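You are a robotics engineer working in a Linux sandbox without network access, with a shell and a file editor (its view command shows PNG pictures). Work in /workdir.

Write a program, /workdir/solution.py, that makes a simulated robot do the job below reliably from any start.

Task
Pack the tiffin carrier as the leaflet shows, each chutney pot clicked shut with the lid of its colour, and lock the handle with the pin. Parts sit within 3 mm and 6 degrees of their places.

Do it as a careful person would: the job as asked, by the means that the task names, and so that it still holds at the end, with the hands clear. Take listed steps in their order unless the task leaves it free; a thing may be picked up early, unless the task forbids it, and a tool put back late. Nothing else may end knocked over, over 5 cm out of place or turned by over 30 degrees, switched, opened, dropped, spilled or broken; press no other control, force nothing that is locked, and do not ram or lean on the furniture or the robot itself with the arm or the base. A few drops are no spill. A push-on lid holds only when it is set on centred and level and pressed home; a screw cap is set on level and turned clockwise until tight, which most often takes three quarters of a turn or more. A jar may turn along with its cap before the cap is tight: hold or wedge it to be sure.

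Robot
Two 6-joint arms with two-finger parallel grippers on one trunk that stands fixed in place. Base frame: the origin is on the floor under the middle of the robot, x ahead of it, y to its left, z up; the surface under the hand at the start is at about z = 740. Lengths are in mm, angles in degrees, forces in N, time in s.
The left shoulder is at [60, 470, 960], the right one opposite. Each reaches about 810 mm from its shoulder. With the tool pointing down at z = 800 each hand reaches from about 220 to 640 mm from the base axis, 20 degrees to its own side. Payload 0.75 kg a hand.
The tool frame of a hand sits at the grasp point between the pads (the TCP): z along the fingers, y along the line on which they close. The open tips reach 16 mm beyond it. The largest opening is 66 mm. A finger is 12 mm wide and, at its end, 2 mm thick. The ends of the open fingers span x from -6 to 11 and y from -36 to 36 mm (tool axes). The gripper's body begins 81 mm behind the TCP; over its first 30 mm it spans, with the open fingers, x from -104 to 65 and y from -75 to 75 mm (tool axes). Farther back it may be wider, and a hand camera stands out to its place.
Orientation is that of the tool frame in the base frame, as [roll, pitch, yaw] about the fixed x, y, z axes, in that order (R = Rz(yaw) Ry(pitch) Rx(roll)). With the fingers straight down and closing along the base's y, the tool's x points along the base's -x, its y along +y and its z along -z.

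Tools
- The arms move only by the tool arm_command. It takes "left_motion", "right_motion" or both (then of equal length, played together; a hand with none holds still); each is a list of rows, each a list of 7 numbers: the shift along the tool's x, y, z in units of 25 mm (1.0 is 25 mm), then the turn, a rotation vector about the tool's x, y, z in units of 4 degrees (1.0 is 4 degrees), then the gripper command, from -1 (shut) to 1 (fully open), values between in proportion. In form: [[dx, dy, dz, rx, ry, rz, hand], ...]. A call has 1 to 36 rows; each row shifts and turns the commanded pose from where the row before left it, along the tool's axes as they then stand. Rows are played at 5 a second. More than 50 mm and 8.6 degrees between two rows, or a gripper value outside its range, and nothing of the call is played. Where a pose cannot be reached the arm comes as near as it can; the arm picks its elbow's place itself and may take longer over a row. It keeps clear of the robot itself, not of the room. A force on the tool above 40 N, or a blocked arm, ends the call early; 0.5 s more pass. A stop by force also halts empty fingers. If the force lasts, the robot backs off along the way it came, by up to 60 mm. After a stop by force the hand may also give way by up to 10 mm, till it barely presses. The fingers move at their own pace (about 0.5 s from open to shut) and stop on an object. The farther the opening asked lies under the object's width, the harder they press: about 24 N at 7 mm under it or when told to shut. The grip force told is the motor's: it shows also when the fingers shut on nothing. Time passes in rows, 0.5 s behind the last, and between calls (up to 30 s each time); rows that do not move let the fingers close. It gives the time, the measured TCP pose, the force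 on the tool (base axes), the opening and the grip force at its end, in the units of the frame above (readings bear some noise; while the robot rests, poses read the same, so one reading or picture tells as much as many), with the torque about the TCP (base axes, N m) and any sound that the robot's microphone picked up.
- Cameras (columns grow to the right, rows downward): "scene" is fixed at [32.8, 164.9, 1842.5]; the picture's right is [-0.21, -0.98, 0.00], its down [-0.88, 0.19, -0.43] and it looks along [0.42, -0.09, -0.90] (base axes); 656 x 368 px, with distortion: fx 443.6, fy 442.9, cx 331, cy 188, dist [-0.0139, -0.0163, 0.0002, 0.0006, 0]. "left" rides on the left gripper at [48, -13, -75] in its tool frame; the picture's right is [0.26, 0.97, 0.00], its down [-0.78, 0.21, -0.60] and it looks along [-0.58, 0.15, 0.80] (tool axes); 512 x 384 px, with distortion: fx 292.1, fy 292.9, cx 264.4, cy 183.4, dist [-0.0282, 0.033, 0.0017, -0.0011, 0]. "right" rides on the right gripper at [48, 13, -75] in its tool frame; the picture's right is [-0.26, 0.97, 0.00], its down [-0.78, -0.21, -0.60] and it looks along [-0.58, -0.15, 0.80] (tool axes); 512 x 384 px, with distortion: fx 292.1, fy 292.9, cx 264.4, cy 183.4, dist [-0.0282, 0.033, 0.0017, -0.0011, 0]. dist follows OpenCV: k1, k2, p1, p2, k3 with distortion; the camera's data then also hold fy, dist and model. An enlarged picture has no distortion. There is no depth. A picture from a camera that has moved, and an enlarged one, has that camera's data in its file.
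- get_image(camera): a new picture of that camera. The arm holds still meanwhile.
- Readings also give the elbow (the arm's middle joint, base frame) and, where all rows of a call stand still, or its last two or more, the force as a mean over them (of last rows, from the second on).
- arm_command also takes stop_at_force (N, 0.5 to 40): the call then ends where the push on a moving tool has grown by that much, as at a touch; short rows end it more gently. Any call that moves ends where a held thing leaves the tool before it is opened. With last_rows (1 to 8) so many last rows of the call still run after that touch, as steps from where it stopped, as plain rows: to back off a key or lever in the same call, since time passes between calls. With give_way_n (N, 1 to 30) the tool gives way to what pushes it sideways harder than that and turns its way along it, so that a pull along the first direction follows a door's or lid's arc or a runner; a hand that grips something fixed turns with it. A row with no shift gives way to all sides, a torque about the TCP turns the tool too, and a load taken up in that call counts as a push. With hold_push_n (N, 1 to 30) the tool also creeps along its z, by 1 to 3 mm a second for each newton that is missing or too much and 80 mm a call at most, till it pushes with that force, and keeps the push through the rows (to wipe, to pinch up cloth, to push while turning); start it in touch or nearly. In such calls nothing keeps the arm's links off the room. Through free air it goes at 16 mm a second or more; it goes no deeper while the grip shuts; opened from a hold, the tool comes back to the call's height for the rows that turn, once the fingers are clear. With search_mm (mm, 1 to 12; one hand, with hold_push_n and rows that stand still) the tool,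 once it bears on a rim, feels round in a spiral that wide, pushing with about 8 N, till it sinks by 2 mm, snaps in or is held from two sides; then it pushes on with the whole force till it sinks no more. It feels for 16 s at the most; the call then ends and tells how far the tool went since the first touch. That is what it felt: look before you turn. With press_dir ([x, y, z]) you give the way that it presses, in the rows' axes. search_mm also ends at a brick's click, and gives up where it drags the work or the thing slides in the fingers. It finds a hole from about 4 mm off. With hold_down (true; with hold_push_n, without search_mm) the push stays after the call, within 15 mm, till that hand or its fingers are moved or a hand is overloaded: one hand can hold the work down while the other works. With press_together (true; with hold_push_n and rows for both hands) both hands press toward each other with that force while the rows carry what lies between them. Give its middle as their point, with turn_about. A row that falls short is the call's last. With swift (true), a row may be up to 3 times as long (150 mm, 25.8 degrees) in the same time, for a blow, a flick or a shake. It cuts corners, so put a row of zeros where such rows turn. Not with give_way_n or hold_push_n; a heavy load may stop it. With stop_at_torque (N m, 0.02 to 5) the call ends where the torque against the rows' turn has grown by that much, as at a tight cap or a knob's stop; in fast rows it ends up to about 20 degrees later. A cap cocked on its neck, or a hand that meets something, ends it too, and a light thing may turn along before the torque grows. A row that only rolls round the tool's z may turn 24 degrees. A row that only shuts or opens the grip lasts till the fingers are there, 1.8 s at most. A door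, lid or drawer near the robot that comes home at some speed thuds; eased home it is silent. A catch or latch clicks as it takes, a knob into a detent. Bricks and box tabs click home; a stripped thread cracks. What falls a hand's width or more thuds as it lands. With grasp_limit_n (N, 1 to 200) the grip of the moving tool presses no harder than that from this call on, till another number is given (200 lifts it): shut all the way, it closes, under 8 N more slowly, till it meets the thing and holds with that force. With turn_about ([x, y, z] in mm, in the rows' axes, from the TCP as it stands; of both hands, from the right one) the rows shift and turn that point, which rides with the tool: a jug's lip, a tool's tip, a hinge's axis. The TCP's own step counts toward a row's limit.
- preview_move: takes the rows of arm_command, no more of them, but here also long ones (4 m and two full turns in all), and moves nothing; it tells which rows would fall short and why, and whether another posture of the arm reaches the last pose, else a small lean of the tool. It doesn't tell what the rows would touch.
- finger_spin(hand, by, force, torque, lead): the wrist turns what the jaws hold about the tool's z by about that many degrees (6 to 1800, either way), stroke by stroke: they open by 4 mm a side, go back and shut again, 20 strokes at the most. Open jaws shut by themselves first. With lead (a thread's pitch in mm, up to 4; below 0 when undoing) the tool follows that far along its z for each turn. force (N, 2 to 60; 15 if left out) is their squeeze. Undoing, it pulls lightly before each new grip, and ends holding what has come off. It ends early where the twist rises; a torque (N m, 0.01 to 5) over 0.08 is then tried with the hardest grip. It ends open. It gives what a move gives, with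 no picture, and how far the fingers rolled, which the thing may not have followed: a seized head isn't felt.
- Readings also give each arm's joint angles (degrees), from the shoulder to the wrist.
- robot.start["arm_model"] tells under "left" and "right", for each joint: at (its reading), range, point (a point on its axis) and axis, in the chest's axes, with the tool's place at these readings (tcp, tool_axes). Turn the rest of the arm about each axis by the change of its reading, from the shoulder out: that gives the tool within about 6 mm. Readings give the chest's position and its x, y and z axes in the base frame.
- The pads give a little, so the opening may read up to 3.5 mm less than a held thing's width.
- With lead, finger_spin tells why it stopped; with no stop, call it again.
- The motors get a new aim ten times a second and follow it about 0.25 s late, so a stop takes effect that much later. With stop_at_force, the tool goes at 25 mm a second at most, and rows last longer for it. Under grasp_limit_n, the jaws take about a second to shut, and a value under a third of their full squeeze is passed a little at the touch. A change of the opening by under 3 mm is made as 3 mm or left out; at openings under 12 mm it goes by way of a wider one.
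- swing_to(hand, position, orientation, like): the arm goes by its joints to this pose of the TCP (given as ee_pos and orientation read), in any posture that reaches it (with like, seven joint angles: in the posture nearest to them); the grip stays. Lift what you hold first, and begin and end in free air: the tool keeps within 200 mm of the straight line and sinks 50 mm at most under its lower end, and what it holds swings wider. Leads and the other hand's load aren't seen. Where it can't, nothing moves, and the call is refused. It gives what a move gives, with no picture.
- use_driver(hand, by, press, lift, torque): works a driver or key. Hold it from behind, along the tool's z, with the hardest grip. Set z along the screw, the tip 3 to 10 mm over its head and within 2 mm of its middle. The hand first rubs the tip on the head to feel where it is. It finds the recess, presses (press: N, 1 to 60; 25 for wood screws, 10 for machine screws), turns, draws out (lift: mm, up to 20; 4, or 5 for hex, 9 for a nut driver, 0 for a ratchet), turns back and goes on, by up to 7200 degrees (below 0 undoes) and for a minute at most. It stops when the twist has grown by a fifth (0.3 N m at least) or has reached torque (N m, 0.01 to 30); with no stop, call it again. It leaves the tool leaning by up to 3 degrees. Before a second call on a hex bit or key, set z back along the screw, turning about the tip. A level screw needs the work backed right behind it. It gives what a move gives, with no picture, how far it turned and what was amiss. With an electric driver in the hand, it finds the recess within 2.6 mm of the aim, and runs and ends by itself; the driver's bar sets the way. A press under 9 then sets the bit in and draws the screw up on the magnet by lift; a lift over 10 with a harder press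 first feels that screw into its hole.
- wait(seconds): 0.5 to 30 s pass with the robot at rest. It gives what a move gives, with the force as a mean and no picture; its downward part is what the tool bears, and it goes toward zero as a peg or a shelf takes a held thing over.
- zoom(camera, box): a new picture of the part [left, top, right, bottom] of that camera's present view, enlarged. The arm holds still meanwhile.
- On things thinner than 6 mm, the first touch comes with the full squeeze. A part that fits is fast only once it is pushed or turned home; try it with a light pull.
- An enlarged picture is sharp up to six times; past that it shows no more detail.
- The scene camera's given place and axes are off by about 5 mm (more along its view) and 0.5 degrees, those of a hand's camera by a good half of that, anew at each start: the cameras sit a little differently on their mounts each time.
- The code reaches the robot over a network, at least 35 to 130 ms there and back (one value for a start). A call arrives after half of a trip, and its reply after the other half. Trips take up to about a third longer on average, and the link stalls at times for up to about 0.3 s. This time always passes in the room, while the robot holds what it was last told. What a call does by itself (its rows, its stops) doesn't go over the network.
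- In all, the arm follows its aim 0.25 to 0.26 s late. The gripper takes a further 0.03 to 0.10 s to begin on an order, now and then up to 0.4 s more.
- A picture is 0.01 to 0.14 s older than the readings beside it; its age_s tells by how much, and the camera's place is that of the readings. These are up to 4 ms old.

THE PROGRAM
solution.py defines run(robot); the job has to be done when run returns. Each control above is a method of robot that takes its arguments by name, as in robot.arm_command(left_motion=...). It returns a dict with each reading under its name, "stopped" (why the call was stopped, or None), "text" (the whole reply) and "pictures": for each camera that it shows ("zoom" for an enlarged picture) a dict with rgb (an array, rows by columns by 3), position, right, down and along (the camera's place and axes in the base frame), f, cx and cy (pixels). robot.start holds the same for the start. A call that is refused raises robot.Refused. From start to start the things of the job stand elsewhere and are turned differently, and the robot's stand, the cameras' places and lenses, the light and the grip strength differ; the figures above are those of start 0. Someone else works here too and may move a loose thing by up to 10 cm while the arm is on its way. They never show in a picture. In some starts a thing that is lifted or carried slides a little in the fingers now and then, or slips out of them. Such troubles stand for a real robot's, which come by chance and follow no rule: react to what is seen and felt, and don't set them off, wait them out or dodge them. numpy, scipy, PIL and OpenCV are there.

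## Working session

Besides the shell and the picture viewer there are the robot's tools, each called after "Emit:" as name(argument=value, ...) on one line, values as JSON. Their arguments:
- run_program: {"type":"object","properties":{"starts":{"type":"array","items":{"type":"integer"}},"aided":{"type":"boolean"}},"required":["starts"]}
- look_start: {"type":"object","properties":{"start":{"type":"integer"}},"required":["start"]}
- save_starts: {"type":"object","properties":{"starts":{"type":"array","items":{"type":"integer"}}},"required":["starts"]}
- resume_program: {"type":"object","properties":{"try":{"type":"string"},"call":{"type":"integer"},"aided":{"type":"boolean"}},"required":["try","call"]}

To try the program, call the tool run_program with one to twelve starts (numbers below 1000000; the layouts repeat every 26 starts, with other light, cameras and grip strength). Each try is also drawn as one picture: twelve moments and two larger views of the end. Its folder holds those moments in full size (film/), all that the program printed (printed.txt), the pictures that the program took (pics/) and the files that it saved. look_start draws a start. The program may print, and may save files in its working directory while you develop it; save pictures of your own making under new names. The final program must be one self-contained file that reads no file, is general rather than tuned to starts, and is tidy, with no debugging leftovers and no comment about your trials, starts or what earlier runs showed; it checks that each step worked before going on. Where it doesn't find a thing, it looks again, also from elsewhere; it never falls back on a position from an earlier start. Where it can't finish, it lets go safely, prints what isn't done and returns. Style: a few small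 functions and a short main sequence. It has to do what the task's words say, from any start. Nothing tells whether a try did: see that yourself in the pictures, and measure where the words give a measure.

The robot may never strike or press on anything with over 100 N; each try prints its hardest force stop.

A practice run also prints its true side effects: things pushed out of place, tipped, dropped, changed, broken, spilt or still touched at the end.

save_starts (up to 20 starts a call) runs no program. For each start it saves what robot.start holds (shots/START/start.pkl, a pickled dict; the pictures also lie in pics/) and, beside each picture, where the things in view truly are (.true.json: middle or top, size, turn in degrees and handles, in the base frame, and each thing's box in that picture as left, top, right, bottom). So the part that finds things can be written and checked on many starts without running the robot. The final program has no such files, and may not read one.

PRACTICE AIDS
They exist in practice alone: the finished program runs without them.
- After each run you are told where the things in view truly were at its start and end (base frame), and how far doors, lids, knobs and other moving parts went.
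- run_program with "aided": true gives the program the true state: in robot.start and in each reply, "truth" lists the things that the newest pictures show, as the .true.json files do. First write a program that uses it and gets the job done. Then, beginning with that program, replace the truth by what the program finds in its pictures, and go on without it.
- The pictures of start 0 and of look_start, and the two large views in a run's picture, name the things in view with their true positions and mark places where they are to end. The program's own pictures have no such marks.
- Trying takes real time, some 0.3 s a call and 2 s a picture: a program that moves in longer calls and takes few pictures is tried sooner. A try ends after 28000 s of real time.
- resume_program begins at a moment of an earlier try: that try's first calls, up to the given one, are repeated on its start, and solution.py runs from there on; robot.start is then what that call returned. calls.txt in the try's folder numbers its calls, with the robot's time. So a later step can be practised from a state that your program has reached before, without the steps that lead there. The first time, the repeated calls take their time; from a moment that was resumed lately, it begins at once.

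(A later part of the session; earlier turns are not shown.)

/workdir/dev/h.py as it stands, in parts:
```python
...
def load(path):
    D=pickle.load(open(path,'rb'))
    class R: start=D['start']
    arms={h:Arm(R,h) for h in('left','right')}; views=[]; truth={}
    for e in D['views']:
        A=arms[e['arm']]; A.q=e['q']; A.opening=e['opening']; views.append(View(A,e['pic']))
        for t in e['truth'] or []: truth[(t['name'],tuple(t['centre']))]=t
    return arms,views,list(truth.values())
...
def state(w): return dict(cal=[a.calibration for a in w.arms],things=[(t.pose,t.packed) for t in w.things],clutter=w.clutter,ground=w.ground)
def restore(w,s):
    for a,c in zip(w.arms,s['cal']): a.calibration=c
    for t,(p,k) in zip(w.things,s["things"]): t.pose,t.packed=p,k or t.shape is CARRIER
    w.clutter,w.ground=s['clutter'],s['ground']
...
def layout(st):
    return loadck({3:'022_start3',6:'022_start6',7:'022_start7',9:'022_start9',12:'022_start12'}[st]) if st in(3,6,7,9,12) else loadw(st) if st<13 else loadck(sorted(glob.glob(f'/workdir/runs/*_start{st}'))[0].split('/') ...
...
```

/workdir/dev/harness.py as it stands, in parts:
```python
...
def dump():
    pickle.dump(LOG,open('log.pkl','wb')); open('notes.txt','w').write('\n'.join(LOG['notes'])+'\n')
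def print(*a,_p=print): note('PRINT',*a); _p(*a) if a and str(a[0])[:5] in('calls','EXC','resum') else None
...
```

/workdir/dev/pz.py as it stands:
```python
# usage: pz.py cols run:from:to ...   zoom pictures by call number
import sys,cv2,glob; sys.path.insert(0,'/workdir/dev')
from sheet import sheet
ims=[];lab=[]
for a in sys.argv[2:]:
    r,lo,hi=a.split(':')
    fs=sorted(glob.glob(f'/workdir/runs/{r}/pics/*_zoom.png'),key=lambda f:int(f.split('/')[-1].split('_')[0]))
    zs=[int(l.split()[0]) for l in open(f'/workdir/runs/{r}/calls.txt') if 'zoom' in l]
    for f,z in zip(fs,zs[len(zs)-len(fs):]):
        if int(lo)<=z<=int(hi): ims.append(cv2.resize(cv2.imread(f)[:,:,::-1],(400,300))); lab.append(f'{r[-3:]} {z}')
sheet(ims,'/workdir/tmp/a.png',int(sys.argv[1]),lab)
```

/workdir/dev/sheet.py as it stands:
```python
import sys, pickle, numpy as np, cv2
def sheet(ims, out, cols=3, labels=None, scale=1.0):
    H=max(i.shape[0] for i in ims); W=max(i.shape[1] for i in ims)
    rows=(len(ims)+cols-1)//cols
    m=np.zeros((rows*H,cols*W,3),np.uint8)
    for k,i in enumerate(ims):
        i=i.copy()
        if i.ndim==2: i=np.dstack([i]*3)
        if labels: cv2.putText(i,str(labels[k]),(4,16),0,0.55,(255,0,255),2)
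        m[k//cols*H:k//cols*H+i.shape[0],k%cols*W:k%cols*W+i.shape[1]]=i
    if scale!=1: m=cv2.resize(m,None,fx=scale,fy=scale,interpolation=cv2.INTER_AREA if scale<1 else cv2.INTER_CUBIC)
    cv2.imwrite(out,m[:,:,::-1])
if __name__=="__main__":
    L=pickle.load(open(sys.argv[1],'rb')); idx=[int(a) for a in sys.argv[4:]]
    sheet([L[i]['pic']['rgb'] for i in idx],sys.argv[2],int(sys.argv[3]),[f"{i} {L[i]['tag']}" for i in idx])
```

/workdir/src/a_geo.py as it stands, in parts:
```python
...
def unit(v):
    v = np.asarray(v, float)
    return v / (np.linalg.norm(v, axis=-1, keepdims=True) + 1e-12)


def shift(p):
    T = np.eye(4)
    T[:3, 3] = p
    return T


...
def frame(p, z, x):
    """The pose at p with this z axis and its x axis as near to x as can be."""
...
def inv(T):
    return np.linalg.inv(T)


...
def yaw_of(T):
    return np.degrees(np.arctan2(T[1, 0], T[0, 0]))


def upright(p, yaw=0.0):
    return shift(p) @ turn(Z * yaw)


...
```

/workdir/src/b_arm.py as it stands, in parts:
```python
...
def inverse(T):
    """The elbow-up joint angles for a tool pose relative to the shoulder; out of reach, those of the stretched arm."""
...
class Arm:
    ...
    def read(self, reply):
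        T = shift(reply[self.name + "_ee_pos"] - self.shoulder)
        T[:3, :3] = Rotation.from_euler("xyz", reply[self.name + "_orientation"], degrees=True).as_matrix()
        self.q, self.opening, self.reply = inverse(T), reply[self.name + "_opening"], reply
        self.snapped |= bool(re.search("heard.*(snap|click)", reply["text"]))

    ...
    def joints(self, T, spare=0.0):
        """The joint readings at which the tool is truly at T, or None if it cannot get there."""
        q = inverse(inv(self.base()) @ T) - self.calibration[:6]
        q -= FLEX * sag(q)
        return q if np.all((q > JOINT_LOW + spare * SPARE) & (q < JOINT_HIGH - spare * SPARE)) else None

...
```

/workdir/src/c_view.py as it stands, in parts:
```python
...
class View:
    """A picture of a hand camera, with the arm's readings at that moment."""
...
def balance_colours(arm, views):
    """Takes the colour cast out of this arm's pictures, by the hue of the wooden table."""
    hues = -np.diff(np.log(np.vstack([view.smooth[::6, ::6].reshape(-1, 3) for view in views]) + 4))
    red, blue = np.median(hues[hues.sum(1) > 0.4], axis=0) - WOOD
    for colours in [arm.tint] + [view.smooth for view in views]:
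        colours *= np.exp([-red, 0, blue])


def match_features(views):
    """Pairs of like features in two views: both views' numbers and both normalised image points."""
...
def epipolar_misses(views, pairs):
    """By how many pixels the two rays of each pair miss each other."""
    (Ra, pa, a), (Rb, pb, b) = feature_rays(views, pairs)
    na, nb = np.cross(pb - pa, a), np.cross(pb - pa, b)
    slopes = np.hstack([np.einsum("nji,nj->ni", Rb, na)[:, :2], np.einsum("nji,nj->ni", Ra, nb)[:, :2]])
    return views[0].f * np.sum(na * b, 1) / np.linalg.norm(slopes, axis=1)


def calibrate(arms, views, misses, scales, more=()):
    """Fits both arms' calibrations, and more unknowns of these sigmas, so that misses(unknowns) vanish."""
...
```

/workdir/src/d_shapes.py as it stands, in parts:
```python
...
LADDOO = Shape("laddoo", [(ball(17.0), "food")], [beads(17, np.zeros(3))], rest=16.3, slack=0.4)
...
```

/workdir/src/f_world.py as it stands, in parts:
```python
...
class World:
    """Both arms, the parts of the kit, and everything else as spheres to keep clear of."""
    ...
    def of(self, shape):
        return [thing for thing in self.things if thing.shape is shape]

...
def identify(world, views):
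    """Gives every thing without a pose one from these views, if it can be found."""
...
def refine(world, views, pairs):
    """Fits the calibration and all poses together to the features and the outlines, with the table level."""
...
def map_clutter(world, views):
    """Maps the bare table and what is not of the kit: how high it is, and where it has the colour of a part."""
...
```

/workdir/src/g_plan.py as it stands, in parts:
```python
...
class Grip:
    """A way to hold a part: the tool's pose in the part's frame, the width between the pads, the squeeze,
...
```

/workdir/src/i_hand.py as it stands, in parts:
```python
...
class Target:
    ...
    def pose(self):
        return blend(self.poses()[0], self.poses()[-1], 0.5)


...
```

```bash
cd /workdir; cat > dev/cl.py <<'E'
# usage: cl.py run from to : compact call list (a=arm_command, z=zoom, s=swing)
import sys
r,lo,hi=sys.argv[1],int(sys.argv[2]),int(sys.argv[3]); t=''
for l in open(f'/workdir/runs/{r}/calls.txt'):
    n=int(l.split()[0])
    if lo<=n<=hi: t+=(f' {n}:' if n%20==0 else '')+{'z':'Z','a':'.','s':'S'}.get(l.split()[3][0],'?')
print(t)
E
for s in 14 15 16 18; do echo $s; python3 dev/cl.py 034_start$s 1000 1800 | cut -c1-700; done
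```

```text
14
 1000:.Z..Z....Z.ZZ.S....Z 1020:.................... 1040:.....Z..Z.S.Z...Z... 1060:.Z..Z..Z..Z...Z..Z.. 1080:Z...Z.Z.Z.Z.Z.Z.Z.Z. 1100:Z.Z.Z.Z.Z.Z.Z.Z...Z. 1120:Z.Z.Z.Z.Z.Z.Z.Z.Z.Z. 1140:Z.Z.Z.Z.Z...Z..Z..Z. 1160:.Z..Z..Z...Z.Z.Z.Z.Z 1180:.Z.Z.Z.Z.Z.Z.Z.Z.Z.Z 1200:.Z...Z.Z.Z.Z.Z.Z.Z.Z 1220:.Z.Z.Z.Z.Z.Z.Z.Z...Z 1240:..Z..Z..Z..Z..Z...Z. 1260:Z.Z.Z.Z.Z.Z.Z.Z.Z.Z. 1280:Z.Z.Z.Z.Z...Z.Z.Z.Z. 1300:Z.Z.Z.Z.Z.Z.Z.Z.Z.Z. 1320:Z.Z...Z..Z..Z..Z..Z. 1340:.Z...Z.Z.Z.Z.Z.Z.Z.Z 1360:.Z.Z.Z.Z.Z.Z.Z.Z...Z 1380:.Z.Z.Z.Z.Z.Z.Z.Z.Z.Z 1400:.Z.Z.Z.Z.Z...Z..Z..Z 1420:..Z..Z..Z...Z.Z.Z.Z. 1440:Z.Z.Z.Z.Z.Z.Z.Z.Z.Z. 1460:Z.Z...Z.Z.Z.Z.Z.Z.Z. 1480:Z.Z.Z.Z.Z.Z.Z.Z.Z... 1500:Z..Z..Z...Z..Z..Z... 1520:Z.Z.Z.Z.Z.Z.Z.Z.Z.
15
 1000:.Z..Z..Z..Z.S.Z...Z. 1020:...Z.ZZ.ZZ.ZZ.ZZ.ZZ. 1040:ZZ.ZZ.ZZ.S.Z......Z. 1060:.Z..Z..Z..Z..Z..Z.S. 1080:Z..Z....Z.ZZ.ZZ.ZZ.Z 1100:Z.ZZ.ZZ.ZZ.ZZ.S.Z... 1120:...Z..Z..Z..Z..Z..Z. 1140:.Z.S.Z..Z....Z.ZZ.ZZ 1160:.ZZ.ZZ.ZZ.ZZ.ZZ.ZZ.S 1180:.Z......Z..Z..Z..Z.. 1200:Z..Z..Z.S.Z..Z....Z. 1220:ZZ.ZZ.ZZ.ZZ.ZZ.ZZ.ZZ 1240:.ZZ.S.Z......Z..Z..Z 1260:..Z..Z..Z..Z.S.Z..Z. 1280:...Z.ZZ.ZZ.ZZ.ZZ.ZZ. 1300:ZZ.ZZ.ZZ.S.Z......Z. 1320:.Z..Z..Z..Z..Z..Z.S. 1340:Z..Z....Z.ZZ.ZZ.ZZ.Z 1360:Z.ZZ.ZZ.ZZ.ZZ.S.Z... 1380:...Z..Z..Z..Z..Z..Z. 1400:.Z.S.Z..Z....Z.ZZ.ZZ 1420:..ZZ.ZZ.ZZ.ZZ.ZZ.ZZ. 1440:S.Z.....
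16
 1000:Z.S.Z.Z........Z.S.Z 1020:..Z....Z.S.Z.Z...... 1040:.Z..Z.S.Z..Z....Z.S. 1060:Z.Z..............Z.. 1080:.Z.S.Z..Z.......Z.ZZ 1100:.S.Z.......Z..Z..Z.. 1120:Z..Z..Z..Z.S.Z..Z... 1140:.Z.ZZ.ZZ.ZZ.ZZ.ZZ... 1160:S...Z............... 1180:............Z...Z..S 1200:.Z...Z......Z...Z..Z 1220:..Z..Z..Z..Z...Z.Z.Z 1240:.Z.Z.Z.Z.Z.Z.Z.Z.Z.Z 1260:.Z.Z.Z...Z.Z.Z.Z.Z.Z 1280:.Z.Z.Z.Z.Z.Z.Z.Z.Z.Z 1300:...Z..Z..Z..Z..Z..Z. 1320:..Z.Z.Z.Z.Z.Z.Z.Z.Z. 1340:Z.Z.Z.Z.Z.Z.Z...Z.Z. 1360:Z.Z.Z.Z.Z.Z.Z.Z.Z.Z. 1380:Z.Z.Z.Z...Z..Z..Z..Z 1400:..Z..Z...Z.Z.Z.Z.Z.Z 1420:.Z.Z.Z.Z.Z.Z.Z.Z.Z.Z 1440:...Z.Z.Z.Z.Z.Z.Z.Z.Z 1460:.Z.Z.Z.Z.Z.Z.Z...Z.. 1480:Z..Z..Z..Z..Z...Z.Z. 1500:Z.Z.Z.Z.Z.Z.Z.Z.Z.Z. 1520:Z.Z.Z.Z...Z.Z.Z.Z.
18
 1000:.Z.......Z.S.Z..Z... 1020:..Z.S.Z.Z.......Z..Z 1040:.S.Z..Z....Z.S.Z.Z.. 1060:.......Z....Z.S.Z... 1080:.Z....Z.ZZ.S....Z... 1100:......Z............. 1120:.................... 1140:.....Z..Z..S.Z...Z.. 1160:......Z...Z..Z..Z... 1180:Z.Z.Z.Z.Z.Z.Z.Z.Z.Z. 1200:Z.Z.Z.Z.Z.Z...Z.Z.Z. 1220:Z.Z.Z.Z.Z.Z.Z.Z.Z.Z. 1240:Z.Z.Z...Z..Z..Z..Z.. 1260:Z..Z...Z.Z.Z.Z.Z.Z.Z 1280:.Z.Z.Z.Z.Z.Z.Z.Z.Z.. 1300:.Z.Z.Z.Z.Z.Z.Z.Z.Z.Z 1320:.Z.Z.Z.Z.Z.Z...Z..Z. 1340:.Z..Z..Z..Z..Z..Z..Z 1360:...Z.Z.Z.Z.Z.Z.Z.Z.Z 1380:.Z.Z.Z.Z.Z.Z.Z...Z.Z 1400:.Z.Z.Z.Z.Z.Z.Z.Z.Z.Z 1420:.Z.Z.Z.Z...Z..Z..Z.. 1440:Z..Z..Z...Z.Z.Z.Z.Z. 1460:Z.Z.Z.Z.Z.Z.Z.Z.Z.Z. 1480:Z...Z.Z.Z.Z.Z.Z.Z.Z. 1500:Z.Z.Z.Z.Z.Z.Z.Z...Z. 1520:.Z..Z..Z..Z..Z...Z
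```

```bash
cd /workdir; python3 dev/pz.py 4 034_start14:1000:1066
```

```text
(no output)
```

View /workdir/tmp/a.png

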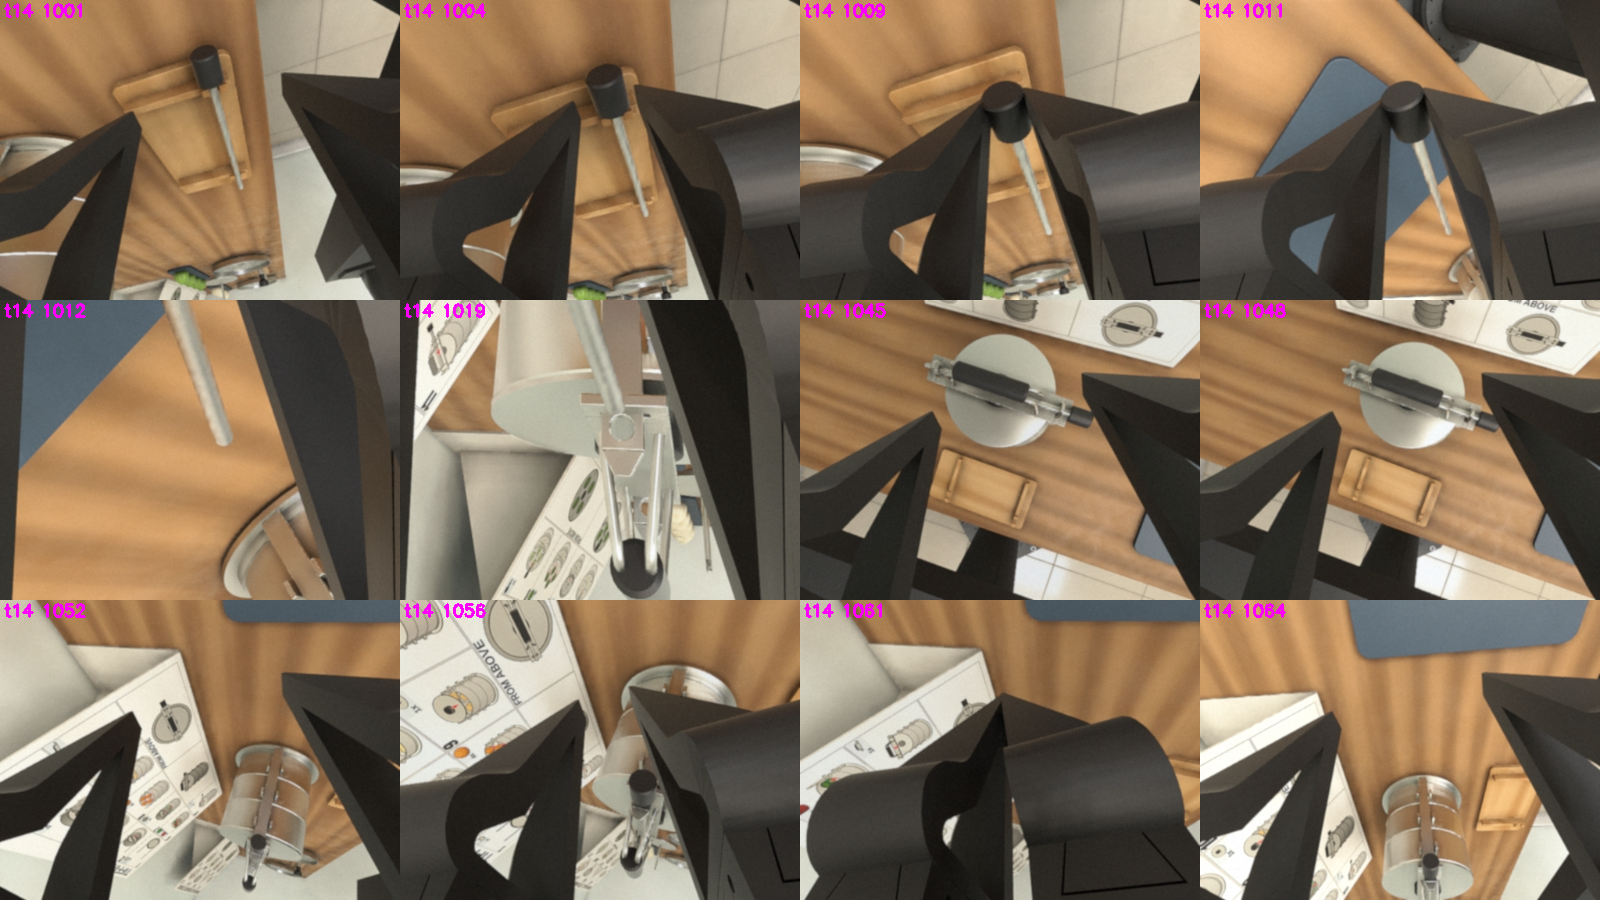

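```bash
cd /workdir; python3 dev/pz.py 4 034_start15:1014:1047
```

```text
(no output)
```

View /workdir/tmp/a.png

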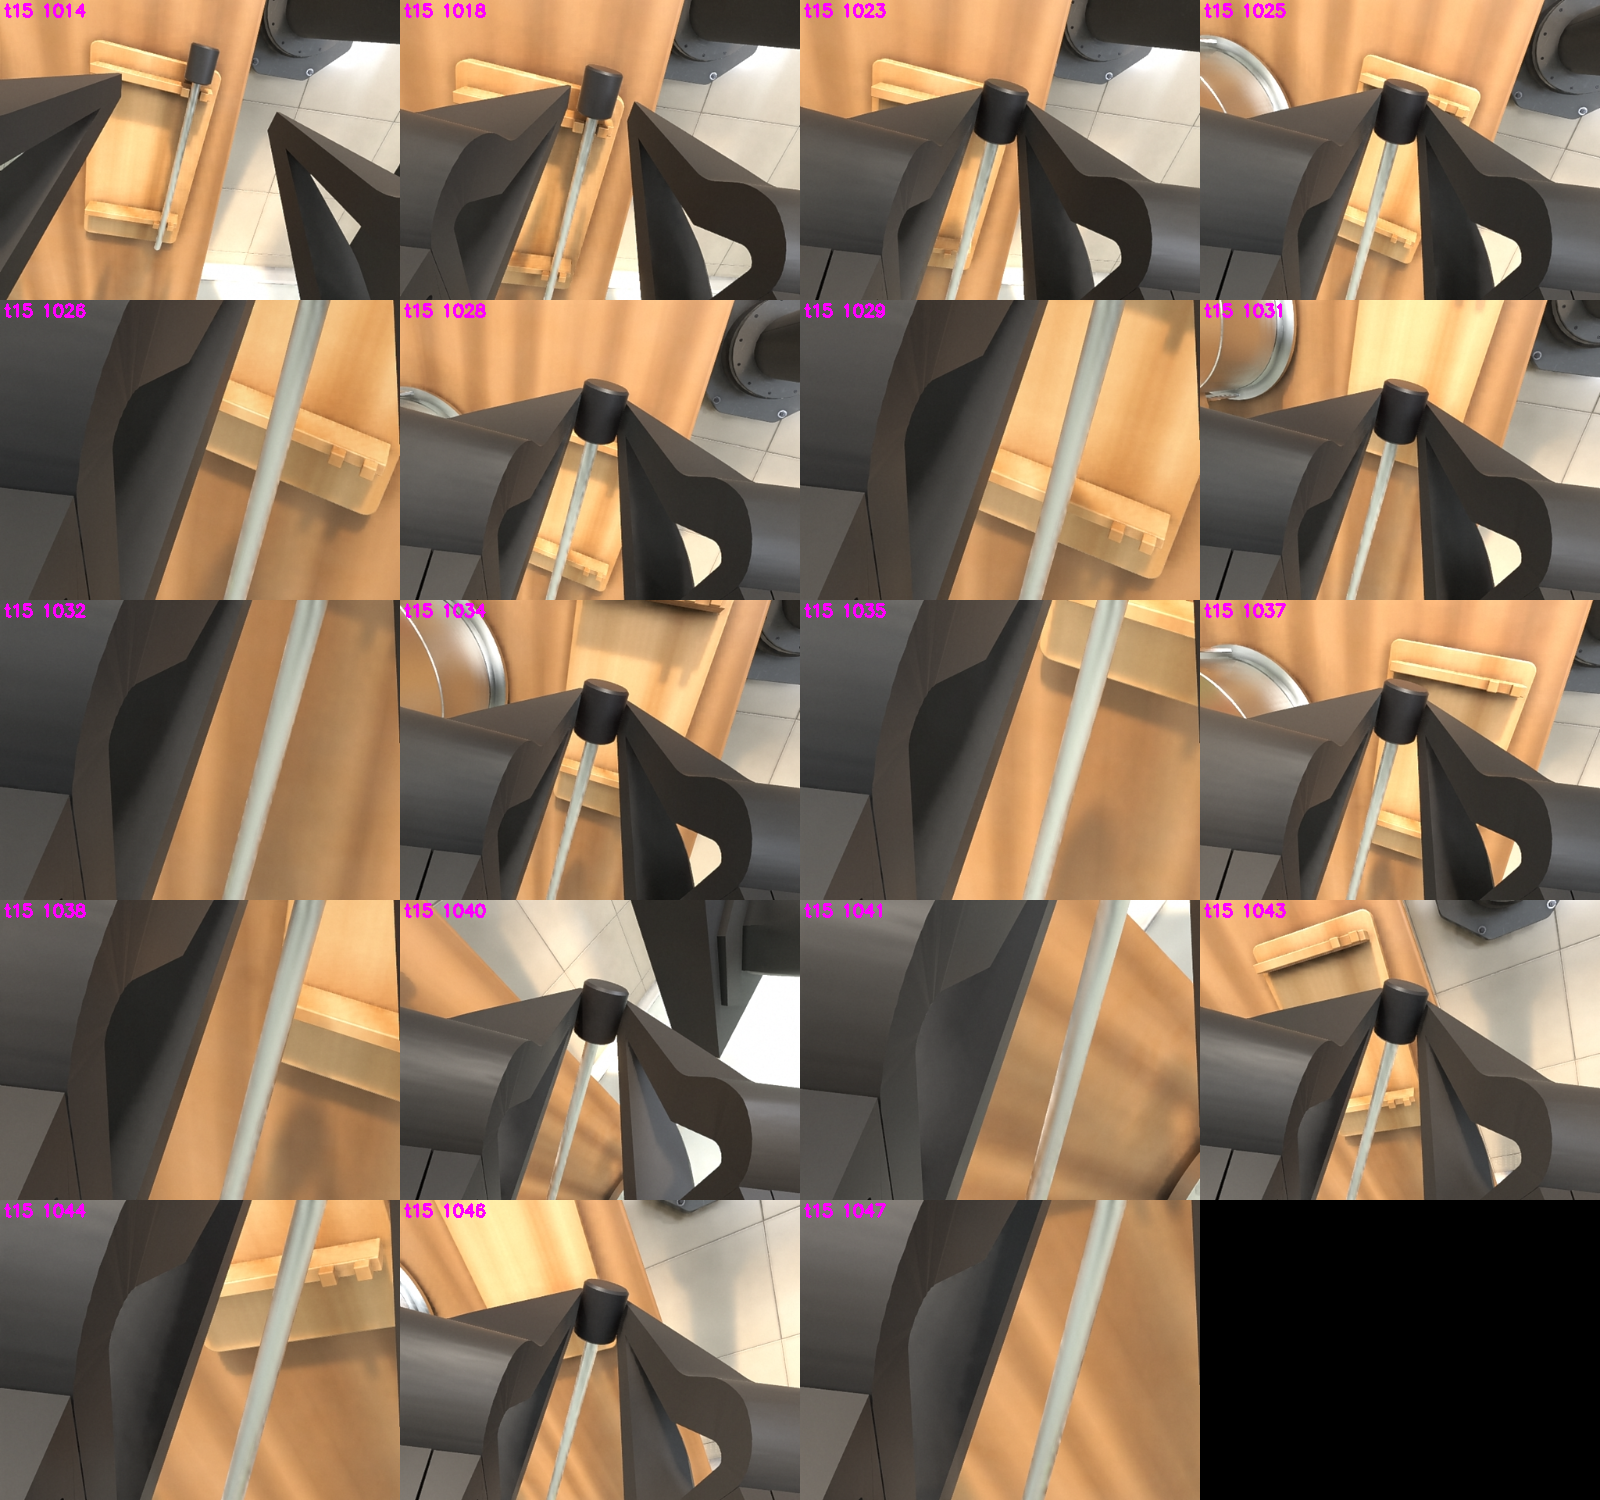

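```bash
cd /workdir; python3 dev/pz.py 4 034_start16:1130:1143 034_start16:1155:1222
```

```text
(no output)
```

View /workdir/tmp/a.png

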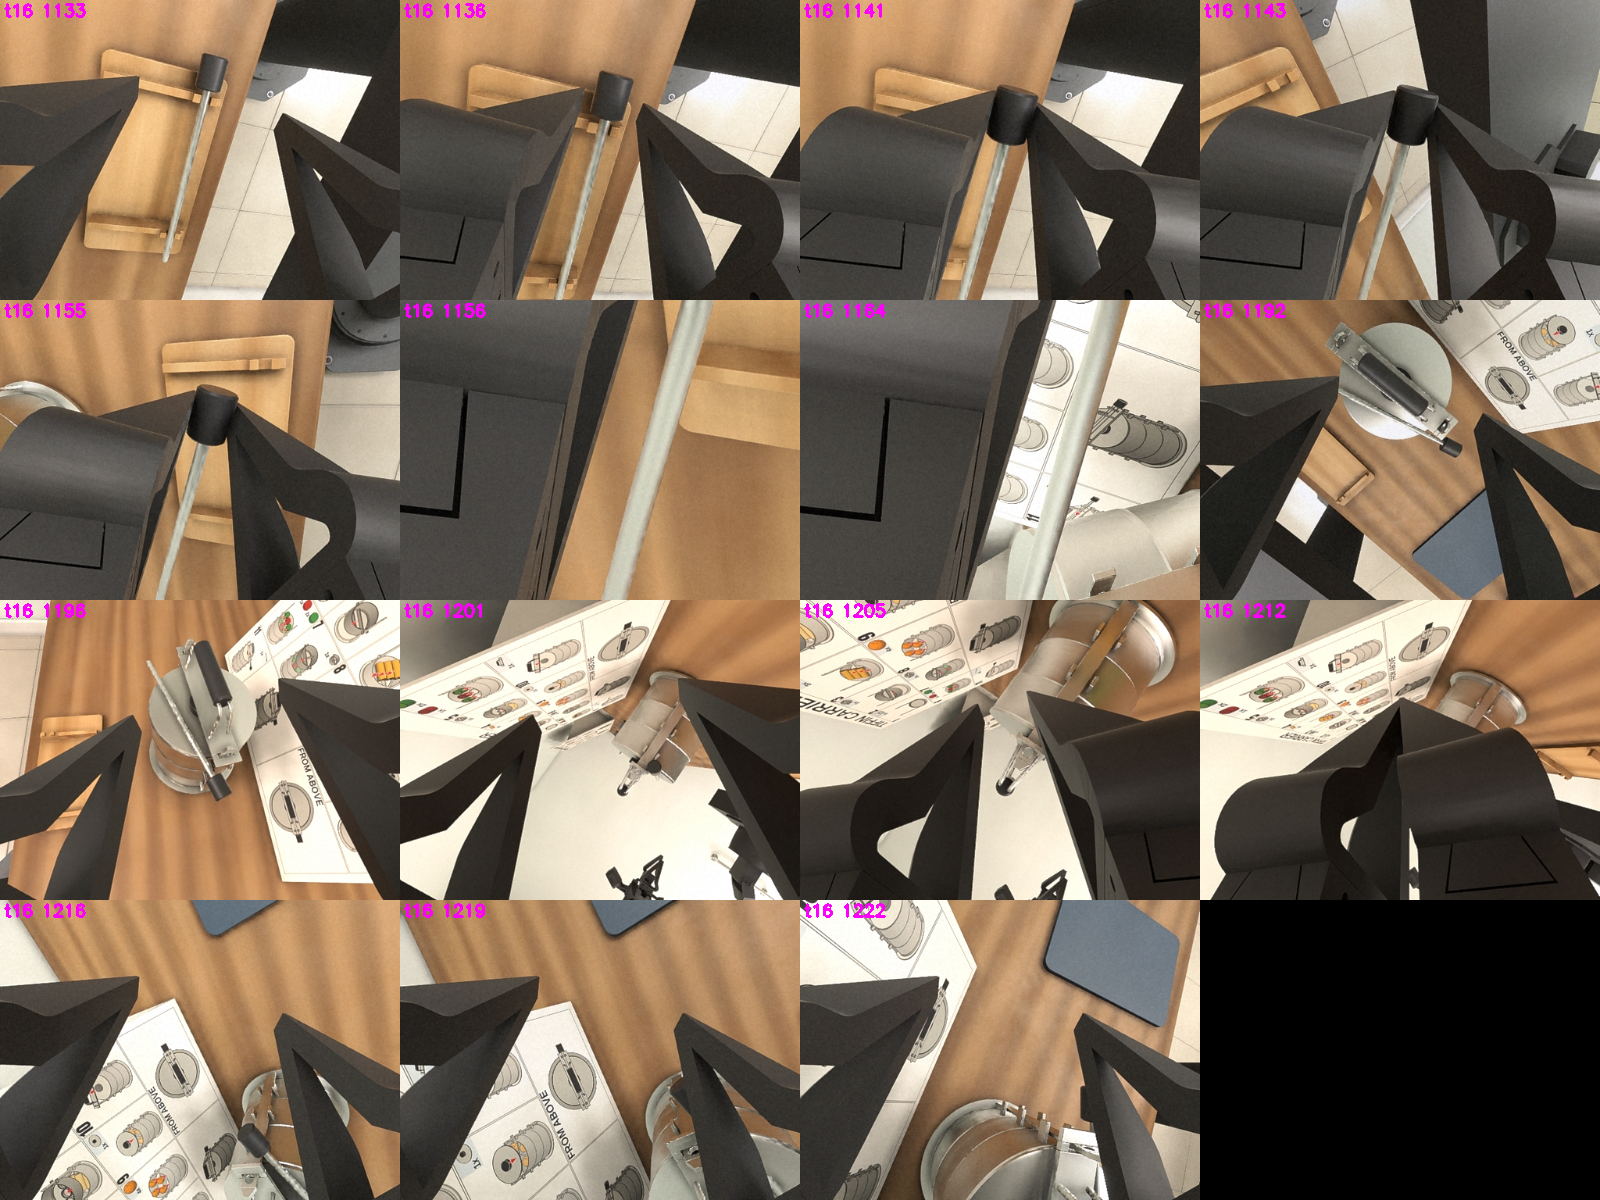

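```bash
cd /workdir; python3 dev/pz.py 4 034_start18:1076:1178
```

```text
(no output)
```

View /workdir/tmp/a.png

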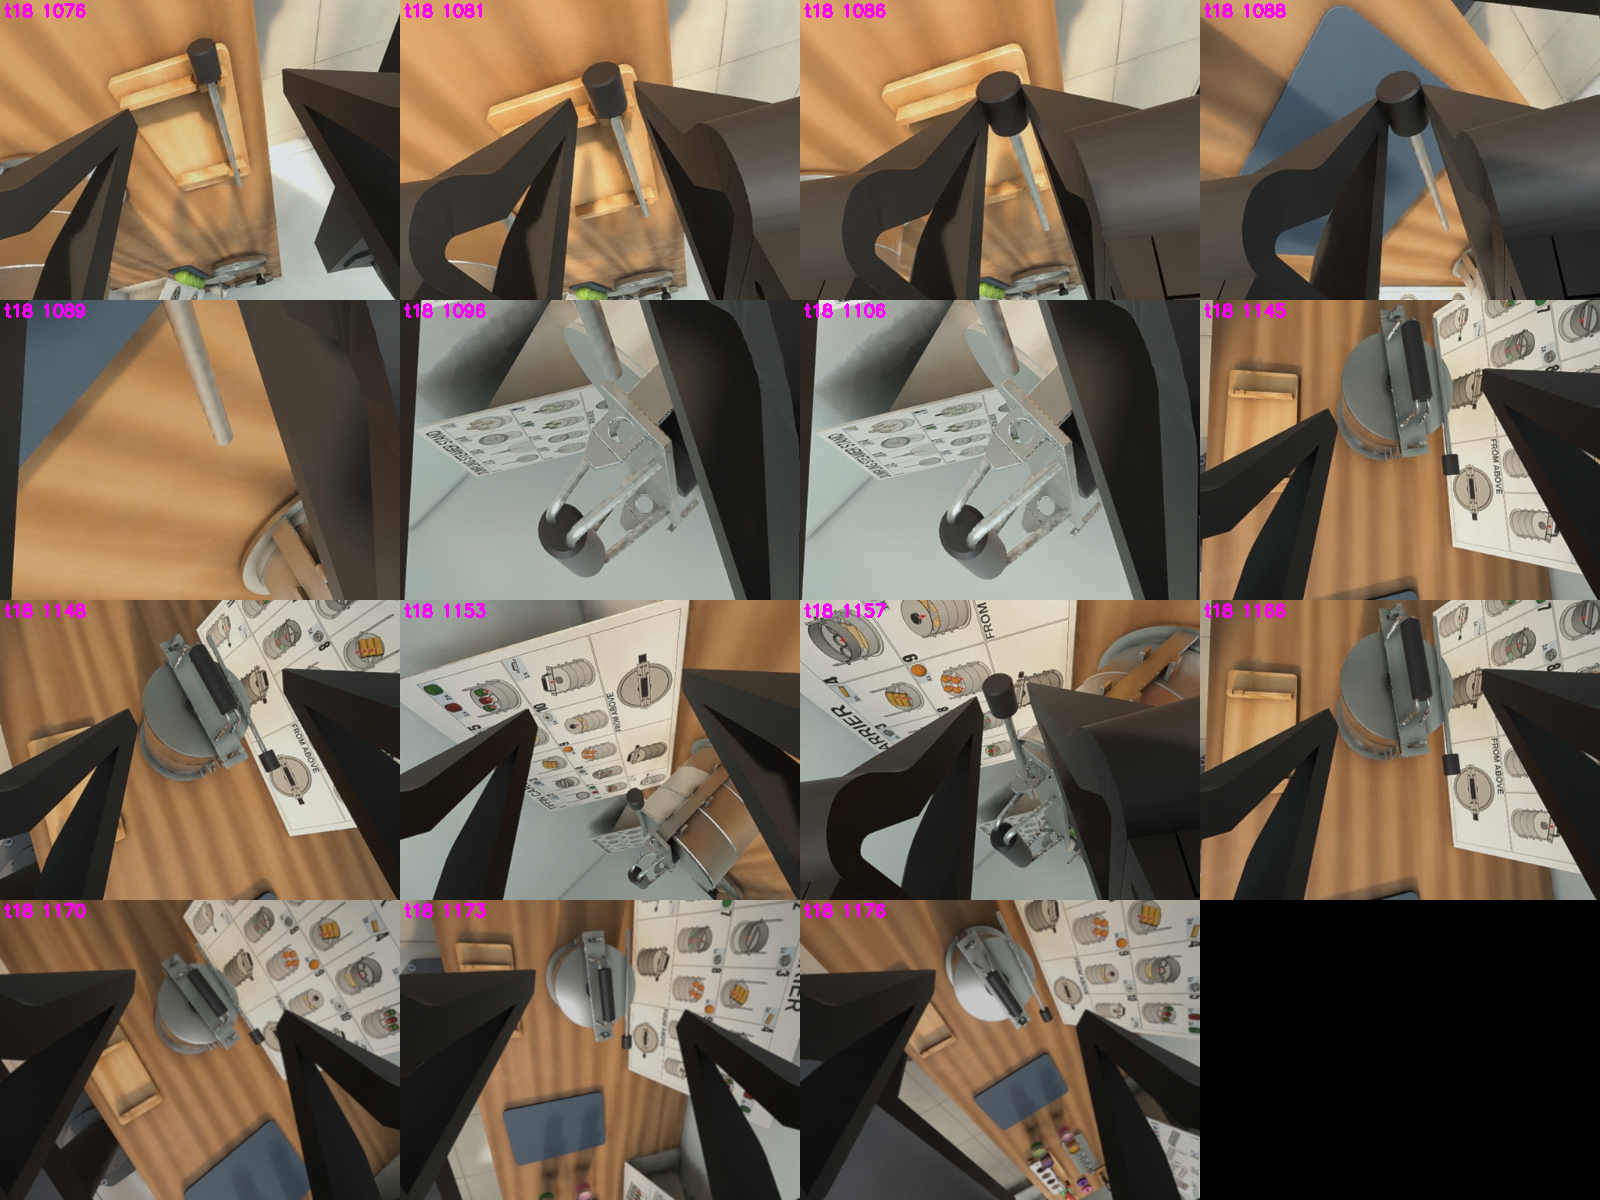

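```bash
cd /workdir; cat > dev/rb.py <<'E'
# rebuilds the survey of a run from its saved pictures; cached in runs/X/rb.pkl
exec(open('/workdir/dev/h.py').read())
def zooms(run):
    fs=sorted(glob.glob(f'/workdir/runs/{run}/pics/*_zoom.png'),key=lambda f:int(f.split('/')[-1].split('_')[0]))
    zs=[int(l.split()[0]) for l in open(f'/workdir/runs/{run}/calls.txt') if 'zoom' in l]
    return dict(zip(zs[len(zs)-len(fs):],fs))
def view_of(f,arm,opening=66.0):
    j=json.load(open(f[:-3]+'json')); T=frame(j['position'],j['along'],j['right'])@inv(arm.mount); T[:3,3]-=arm.shoulder
    arm.q=inverse(T); arm.wish=arm.q.copy(); arm.opening=opening
    return View(arm,dict(rgb=np.ascontiguousarray(cv2.imread(f)[:,:,::-1]),f=j['f'],cx=j['cx'],cy=j['cy']))
def rebuild(run):
    class R: start=pickle.load(open('/workdir/shots/0/start.pkl','rb'))
    w=World(R); p=f'/workdir/runs/{run}/rb.pkl'
    if not os.path.exists(p):
        V=[view_of(f,w.arms[k//16]) for k,f in enumerate(list(zooms(run).values())[:32])]
        for a in w.arms: balance_colours(a,[v for v in V if v.arm is a])
        pairs=match_features(V); calibrate(w.arms,V,lambda _:epipolar_misses(V,pairs),[24,16,12,8,6,4,3,2,1.5,1,.7,.5,.5])
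        identify(w,V); refine(w,V,pairs); identify(w,V); map_clutter(w,V)
        pickle.dump(state(w)|dict(tints=[a.tint for a in w.arms]),open(p,'wb'))
    s=pickle.load(open(p,'rb')); restore(w,s)
    for a,t in zip(w.arms,s['tints']): a.tint=t
    return w
def closed(w,C=None):
    if C is not None: w.carrier.pose=C
    for th,z in zip(w.things[1:6],(6,48,90,132,151)): th.pose=w.carrier.pose@shift(Z*z); th.packed=True
    for th in w.things[7:]: th.pose=None
    return w
def lay(st): return layout(st) if st<13 else rebuild(f'034_start{st}')
if __name__=='__main__':
    for r in sys.argv[1:]:
        w=rebuild(r); print(r,w.carrier.pose[:2,3],yaw_of(w.carrier.pose),[t.name for t in w.things if t.pose is None])
E
(OMP_NUM_THREADS=1 python3 dev/rb.py 034_start{13,14,15,16,17} & OMP_NUM_THREADS=1 python3 dev/rb.py 034_start{18,19,20,21,22}; wait); python3 dev/cl.py 034_start22 600 1040; python3 - <<'E'
import pickle
s=pickle.load(open('/workdir/shots/0/start.pkl','rb'))
print([j['range'] for j in s['arm_model']['left']['joints']] if 'joints' in s['arm_model']['left'] else s['arm_model']['left'])
E
```

```text
034_start13 [541.11 167.21] 86.3862474993049 []
034_start14 [482.39  39.75] 89.62276928736232 []
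034_start15 [544.43 216.09] 95.60887778552654 []
034_start16 [499.67 235.56] 95.54068878229239 []
034_start17 [474.47  76.77] 93.08070497904943 []
034_start18 [492.01 190.5 ] 95.6484351259115 []
034_start19 [489.82 139.42] 91.52387737053046 []
034_start20 [501.14 135.94] 92.06944508522727 []
034_start21 [472.32 196.32] 88.36166879014851 []
034_start22 [555.98 233.73] 80.67685660776087 []
 600:..Z...S.Z..Z.....Z.S 620:.Z.Z.........Z...S.. 640:.............Z..S.Z. 660:...Z....Z..S.Z.....Z 680:.S.Z....Z....Z.S.Z.Z 700:..........Z..S...... 720:.........Z..S.Z..Z.. 740:..Z.S.Z.Z........... 760:Z..Z.S.Z....Z....Z.S 780:.Z.Z.......Z..S.Z..Z 800:....Z.S.Z.....Z..S.Z 820:...Z.....Z.S.Z.Z.... 840:....Z...Z..Z..Z...Z. 860:.Z..Z..S.Z..Z.....Z. 880:S.Z.....Z..S.Z..Z... 900:.Z.S.Z.Z.........Z.. 920:.Z..Z..Z...Z..Z..Z.. 940:.Z..Z..Z...Z..Z..Z.. 960:.Z..Z..Z...Z..Z..Z.. 980:.Z..Z..Z...Z..Z..Z.. 1000:.Z..Z..Z...Z..Z..Z.. 1020:.Z..Z..Z...Z..Z..Z.
{'at': [51.64, 15.18, 0.01, 70.75, 0.02, 95.02, 51.44], 'range': [[-175.0, 175.0], [-104.0, 70.0], [0.0, 0.0], [2.0, 178.0], [-175.0, 175.0], [-105.0, 126.0], [-175.0, 175.0]], 'point': [[60.0, 470.0, -48.0], [60.0, 470.0, 0.0], [60.0, 470.0, 0.0], [144.4, 363.3, 273.9], [268.2, 206.9, 288.1], [330.1, 128.7, 295.2], [329.0, 130.0, 190.5]], 'axis': [[0.0, 0.0, -1.0], [0.7841, 0.6206, 0.0], [0.0, 0.0, 0.0], [0.7841, 0.6206, 0.0], [-0.619, 0.7821, -0.071], [0.7841, 0.6206, -0.0004], [0.0105, -0.0127, 0.9999]], 'slides': [False, False, False, False, False, False, False], 'tcp': [328.1, 131.2, 95.5], 'tool_axes': [[-0.9999, 0.0026, 0.0097], [0.0028, 0.9999, 0.0127], [-0.0097, 0.0127, -0.9999]]}
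```

```bash
cd /workdir; cat > dev/t99.py <<'E'
exec(open('/workdir/dev/rb.py').read().split('\nif __name__')[0])
Zs=zooms('034_start22'); ks=list(Zs)
# places where a look_round (three looks with two moves between) follows
print([k for k in ks if k+3 in Zs and k+6 in Zs and k<925])
E
python3 dev/t99.py; python3 dev/pz.py 5 034_start22:805:866
```

```text
[139, 142, 152, 367, 370, 373, 376, 409, 412, 415, 418, 453, 456, 459, 462, 848, 858, 921]
```

View /workdir/tmp/a.png

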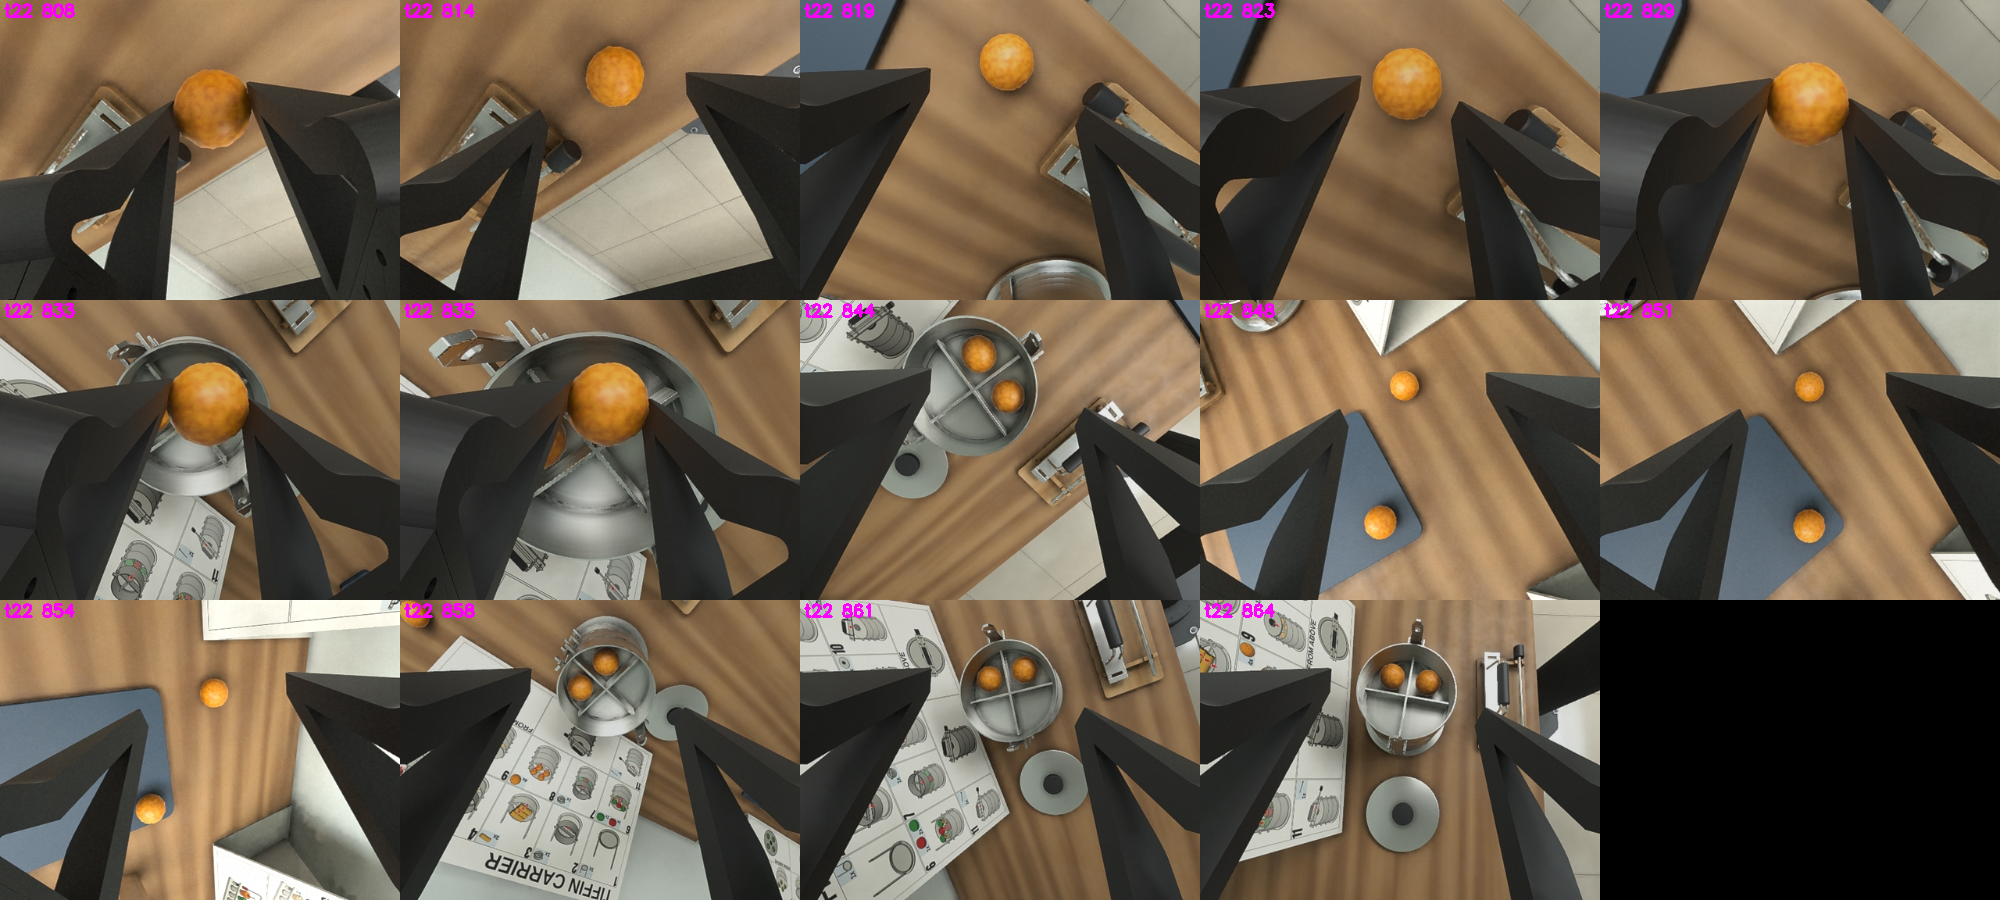

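```bash
cd /workdir; cat > dev/t100.py <<'E'
exec(open('/workdir/dev/rb.py').read().split('\nif __name__')[0])
w=lay(22); a=w.helper; th=max(w.of(LADDOO),key=lambda t:t.pose[0,3]); print(th.pose[:3,3],np.linalg.norm((th.pose[:3,3]-a.shoulder)[:2]),a.calibration)
d=unit((th.pose[:3,3]-a.shoulder)*[1,1,0]); yaw=np.degrees(np.arctan2(d[1],d[0]))
for pad,dz in ((12,0),(16,0),(16,4),(16,17)):
  for spare in (4,0,-4):
    out=[]
    for lean in (40,45,50,55,60,65,70):
        r=max(r for r in range(600,800) for s in (0,180) if a.joints(upright(a.shoulder*[1,1,0]+d*r+Z*(756+dz),yaw+s)@Grip(np.eye(4),pad,lean,33,4).pose,spare) is not None)
        out.append(r)
    print(pad,dz,spare,out)
# farthest loose small things in all layouts
for st in range(23):
    w=lay(st); print(st,[(t.name[:9],int(r)) for t in w.things[1:] if t.pose is not None and (r:=min(np.linalg.norm((t.pose[:3,3]-x.shoulder)[:2]) for x in w.arms))>700])
E
python3 dev/t100.py
```

```text
[662.37 -42.7  756.78] 738.5387198692489 [ 0.71 -0.39  0.14 -2.43 -1.87  1.14  0.09  0.06  0.15  0.06 -3.6  -3.13 -0.03  0.05 -1.21  0.59  0.01  0.  ]Traceback (most recent call last):
  File "/workdir/dev/t100.py", line 8, in <module>
    r=max(r for r in range(600,800) for s in (0,180) if a.joints(upright(a.shoulder*[1,1,0]+d*r+Z*(756+dz),yaw+s)@Grip(np.eye(4),pad,lean,33,4).pose,spare) is not None)
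ValueError: max() iterable argument is empty
```

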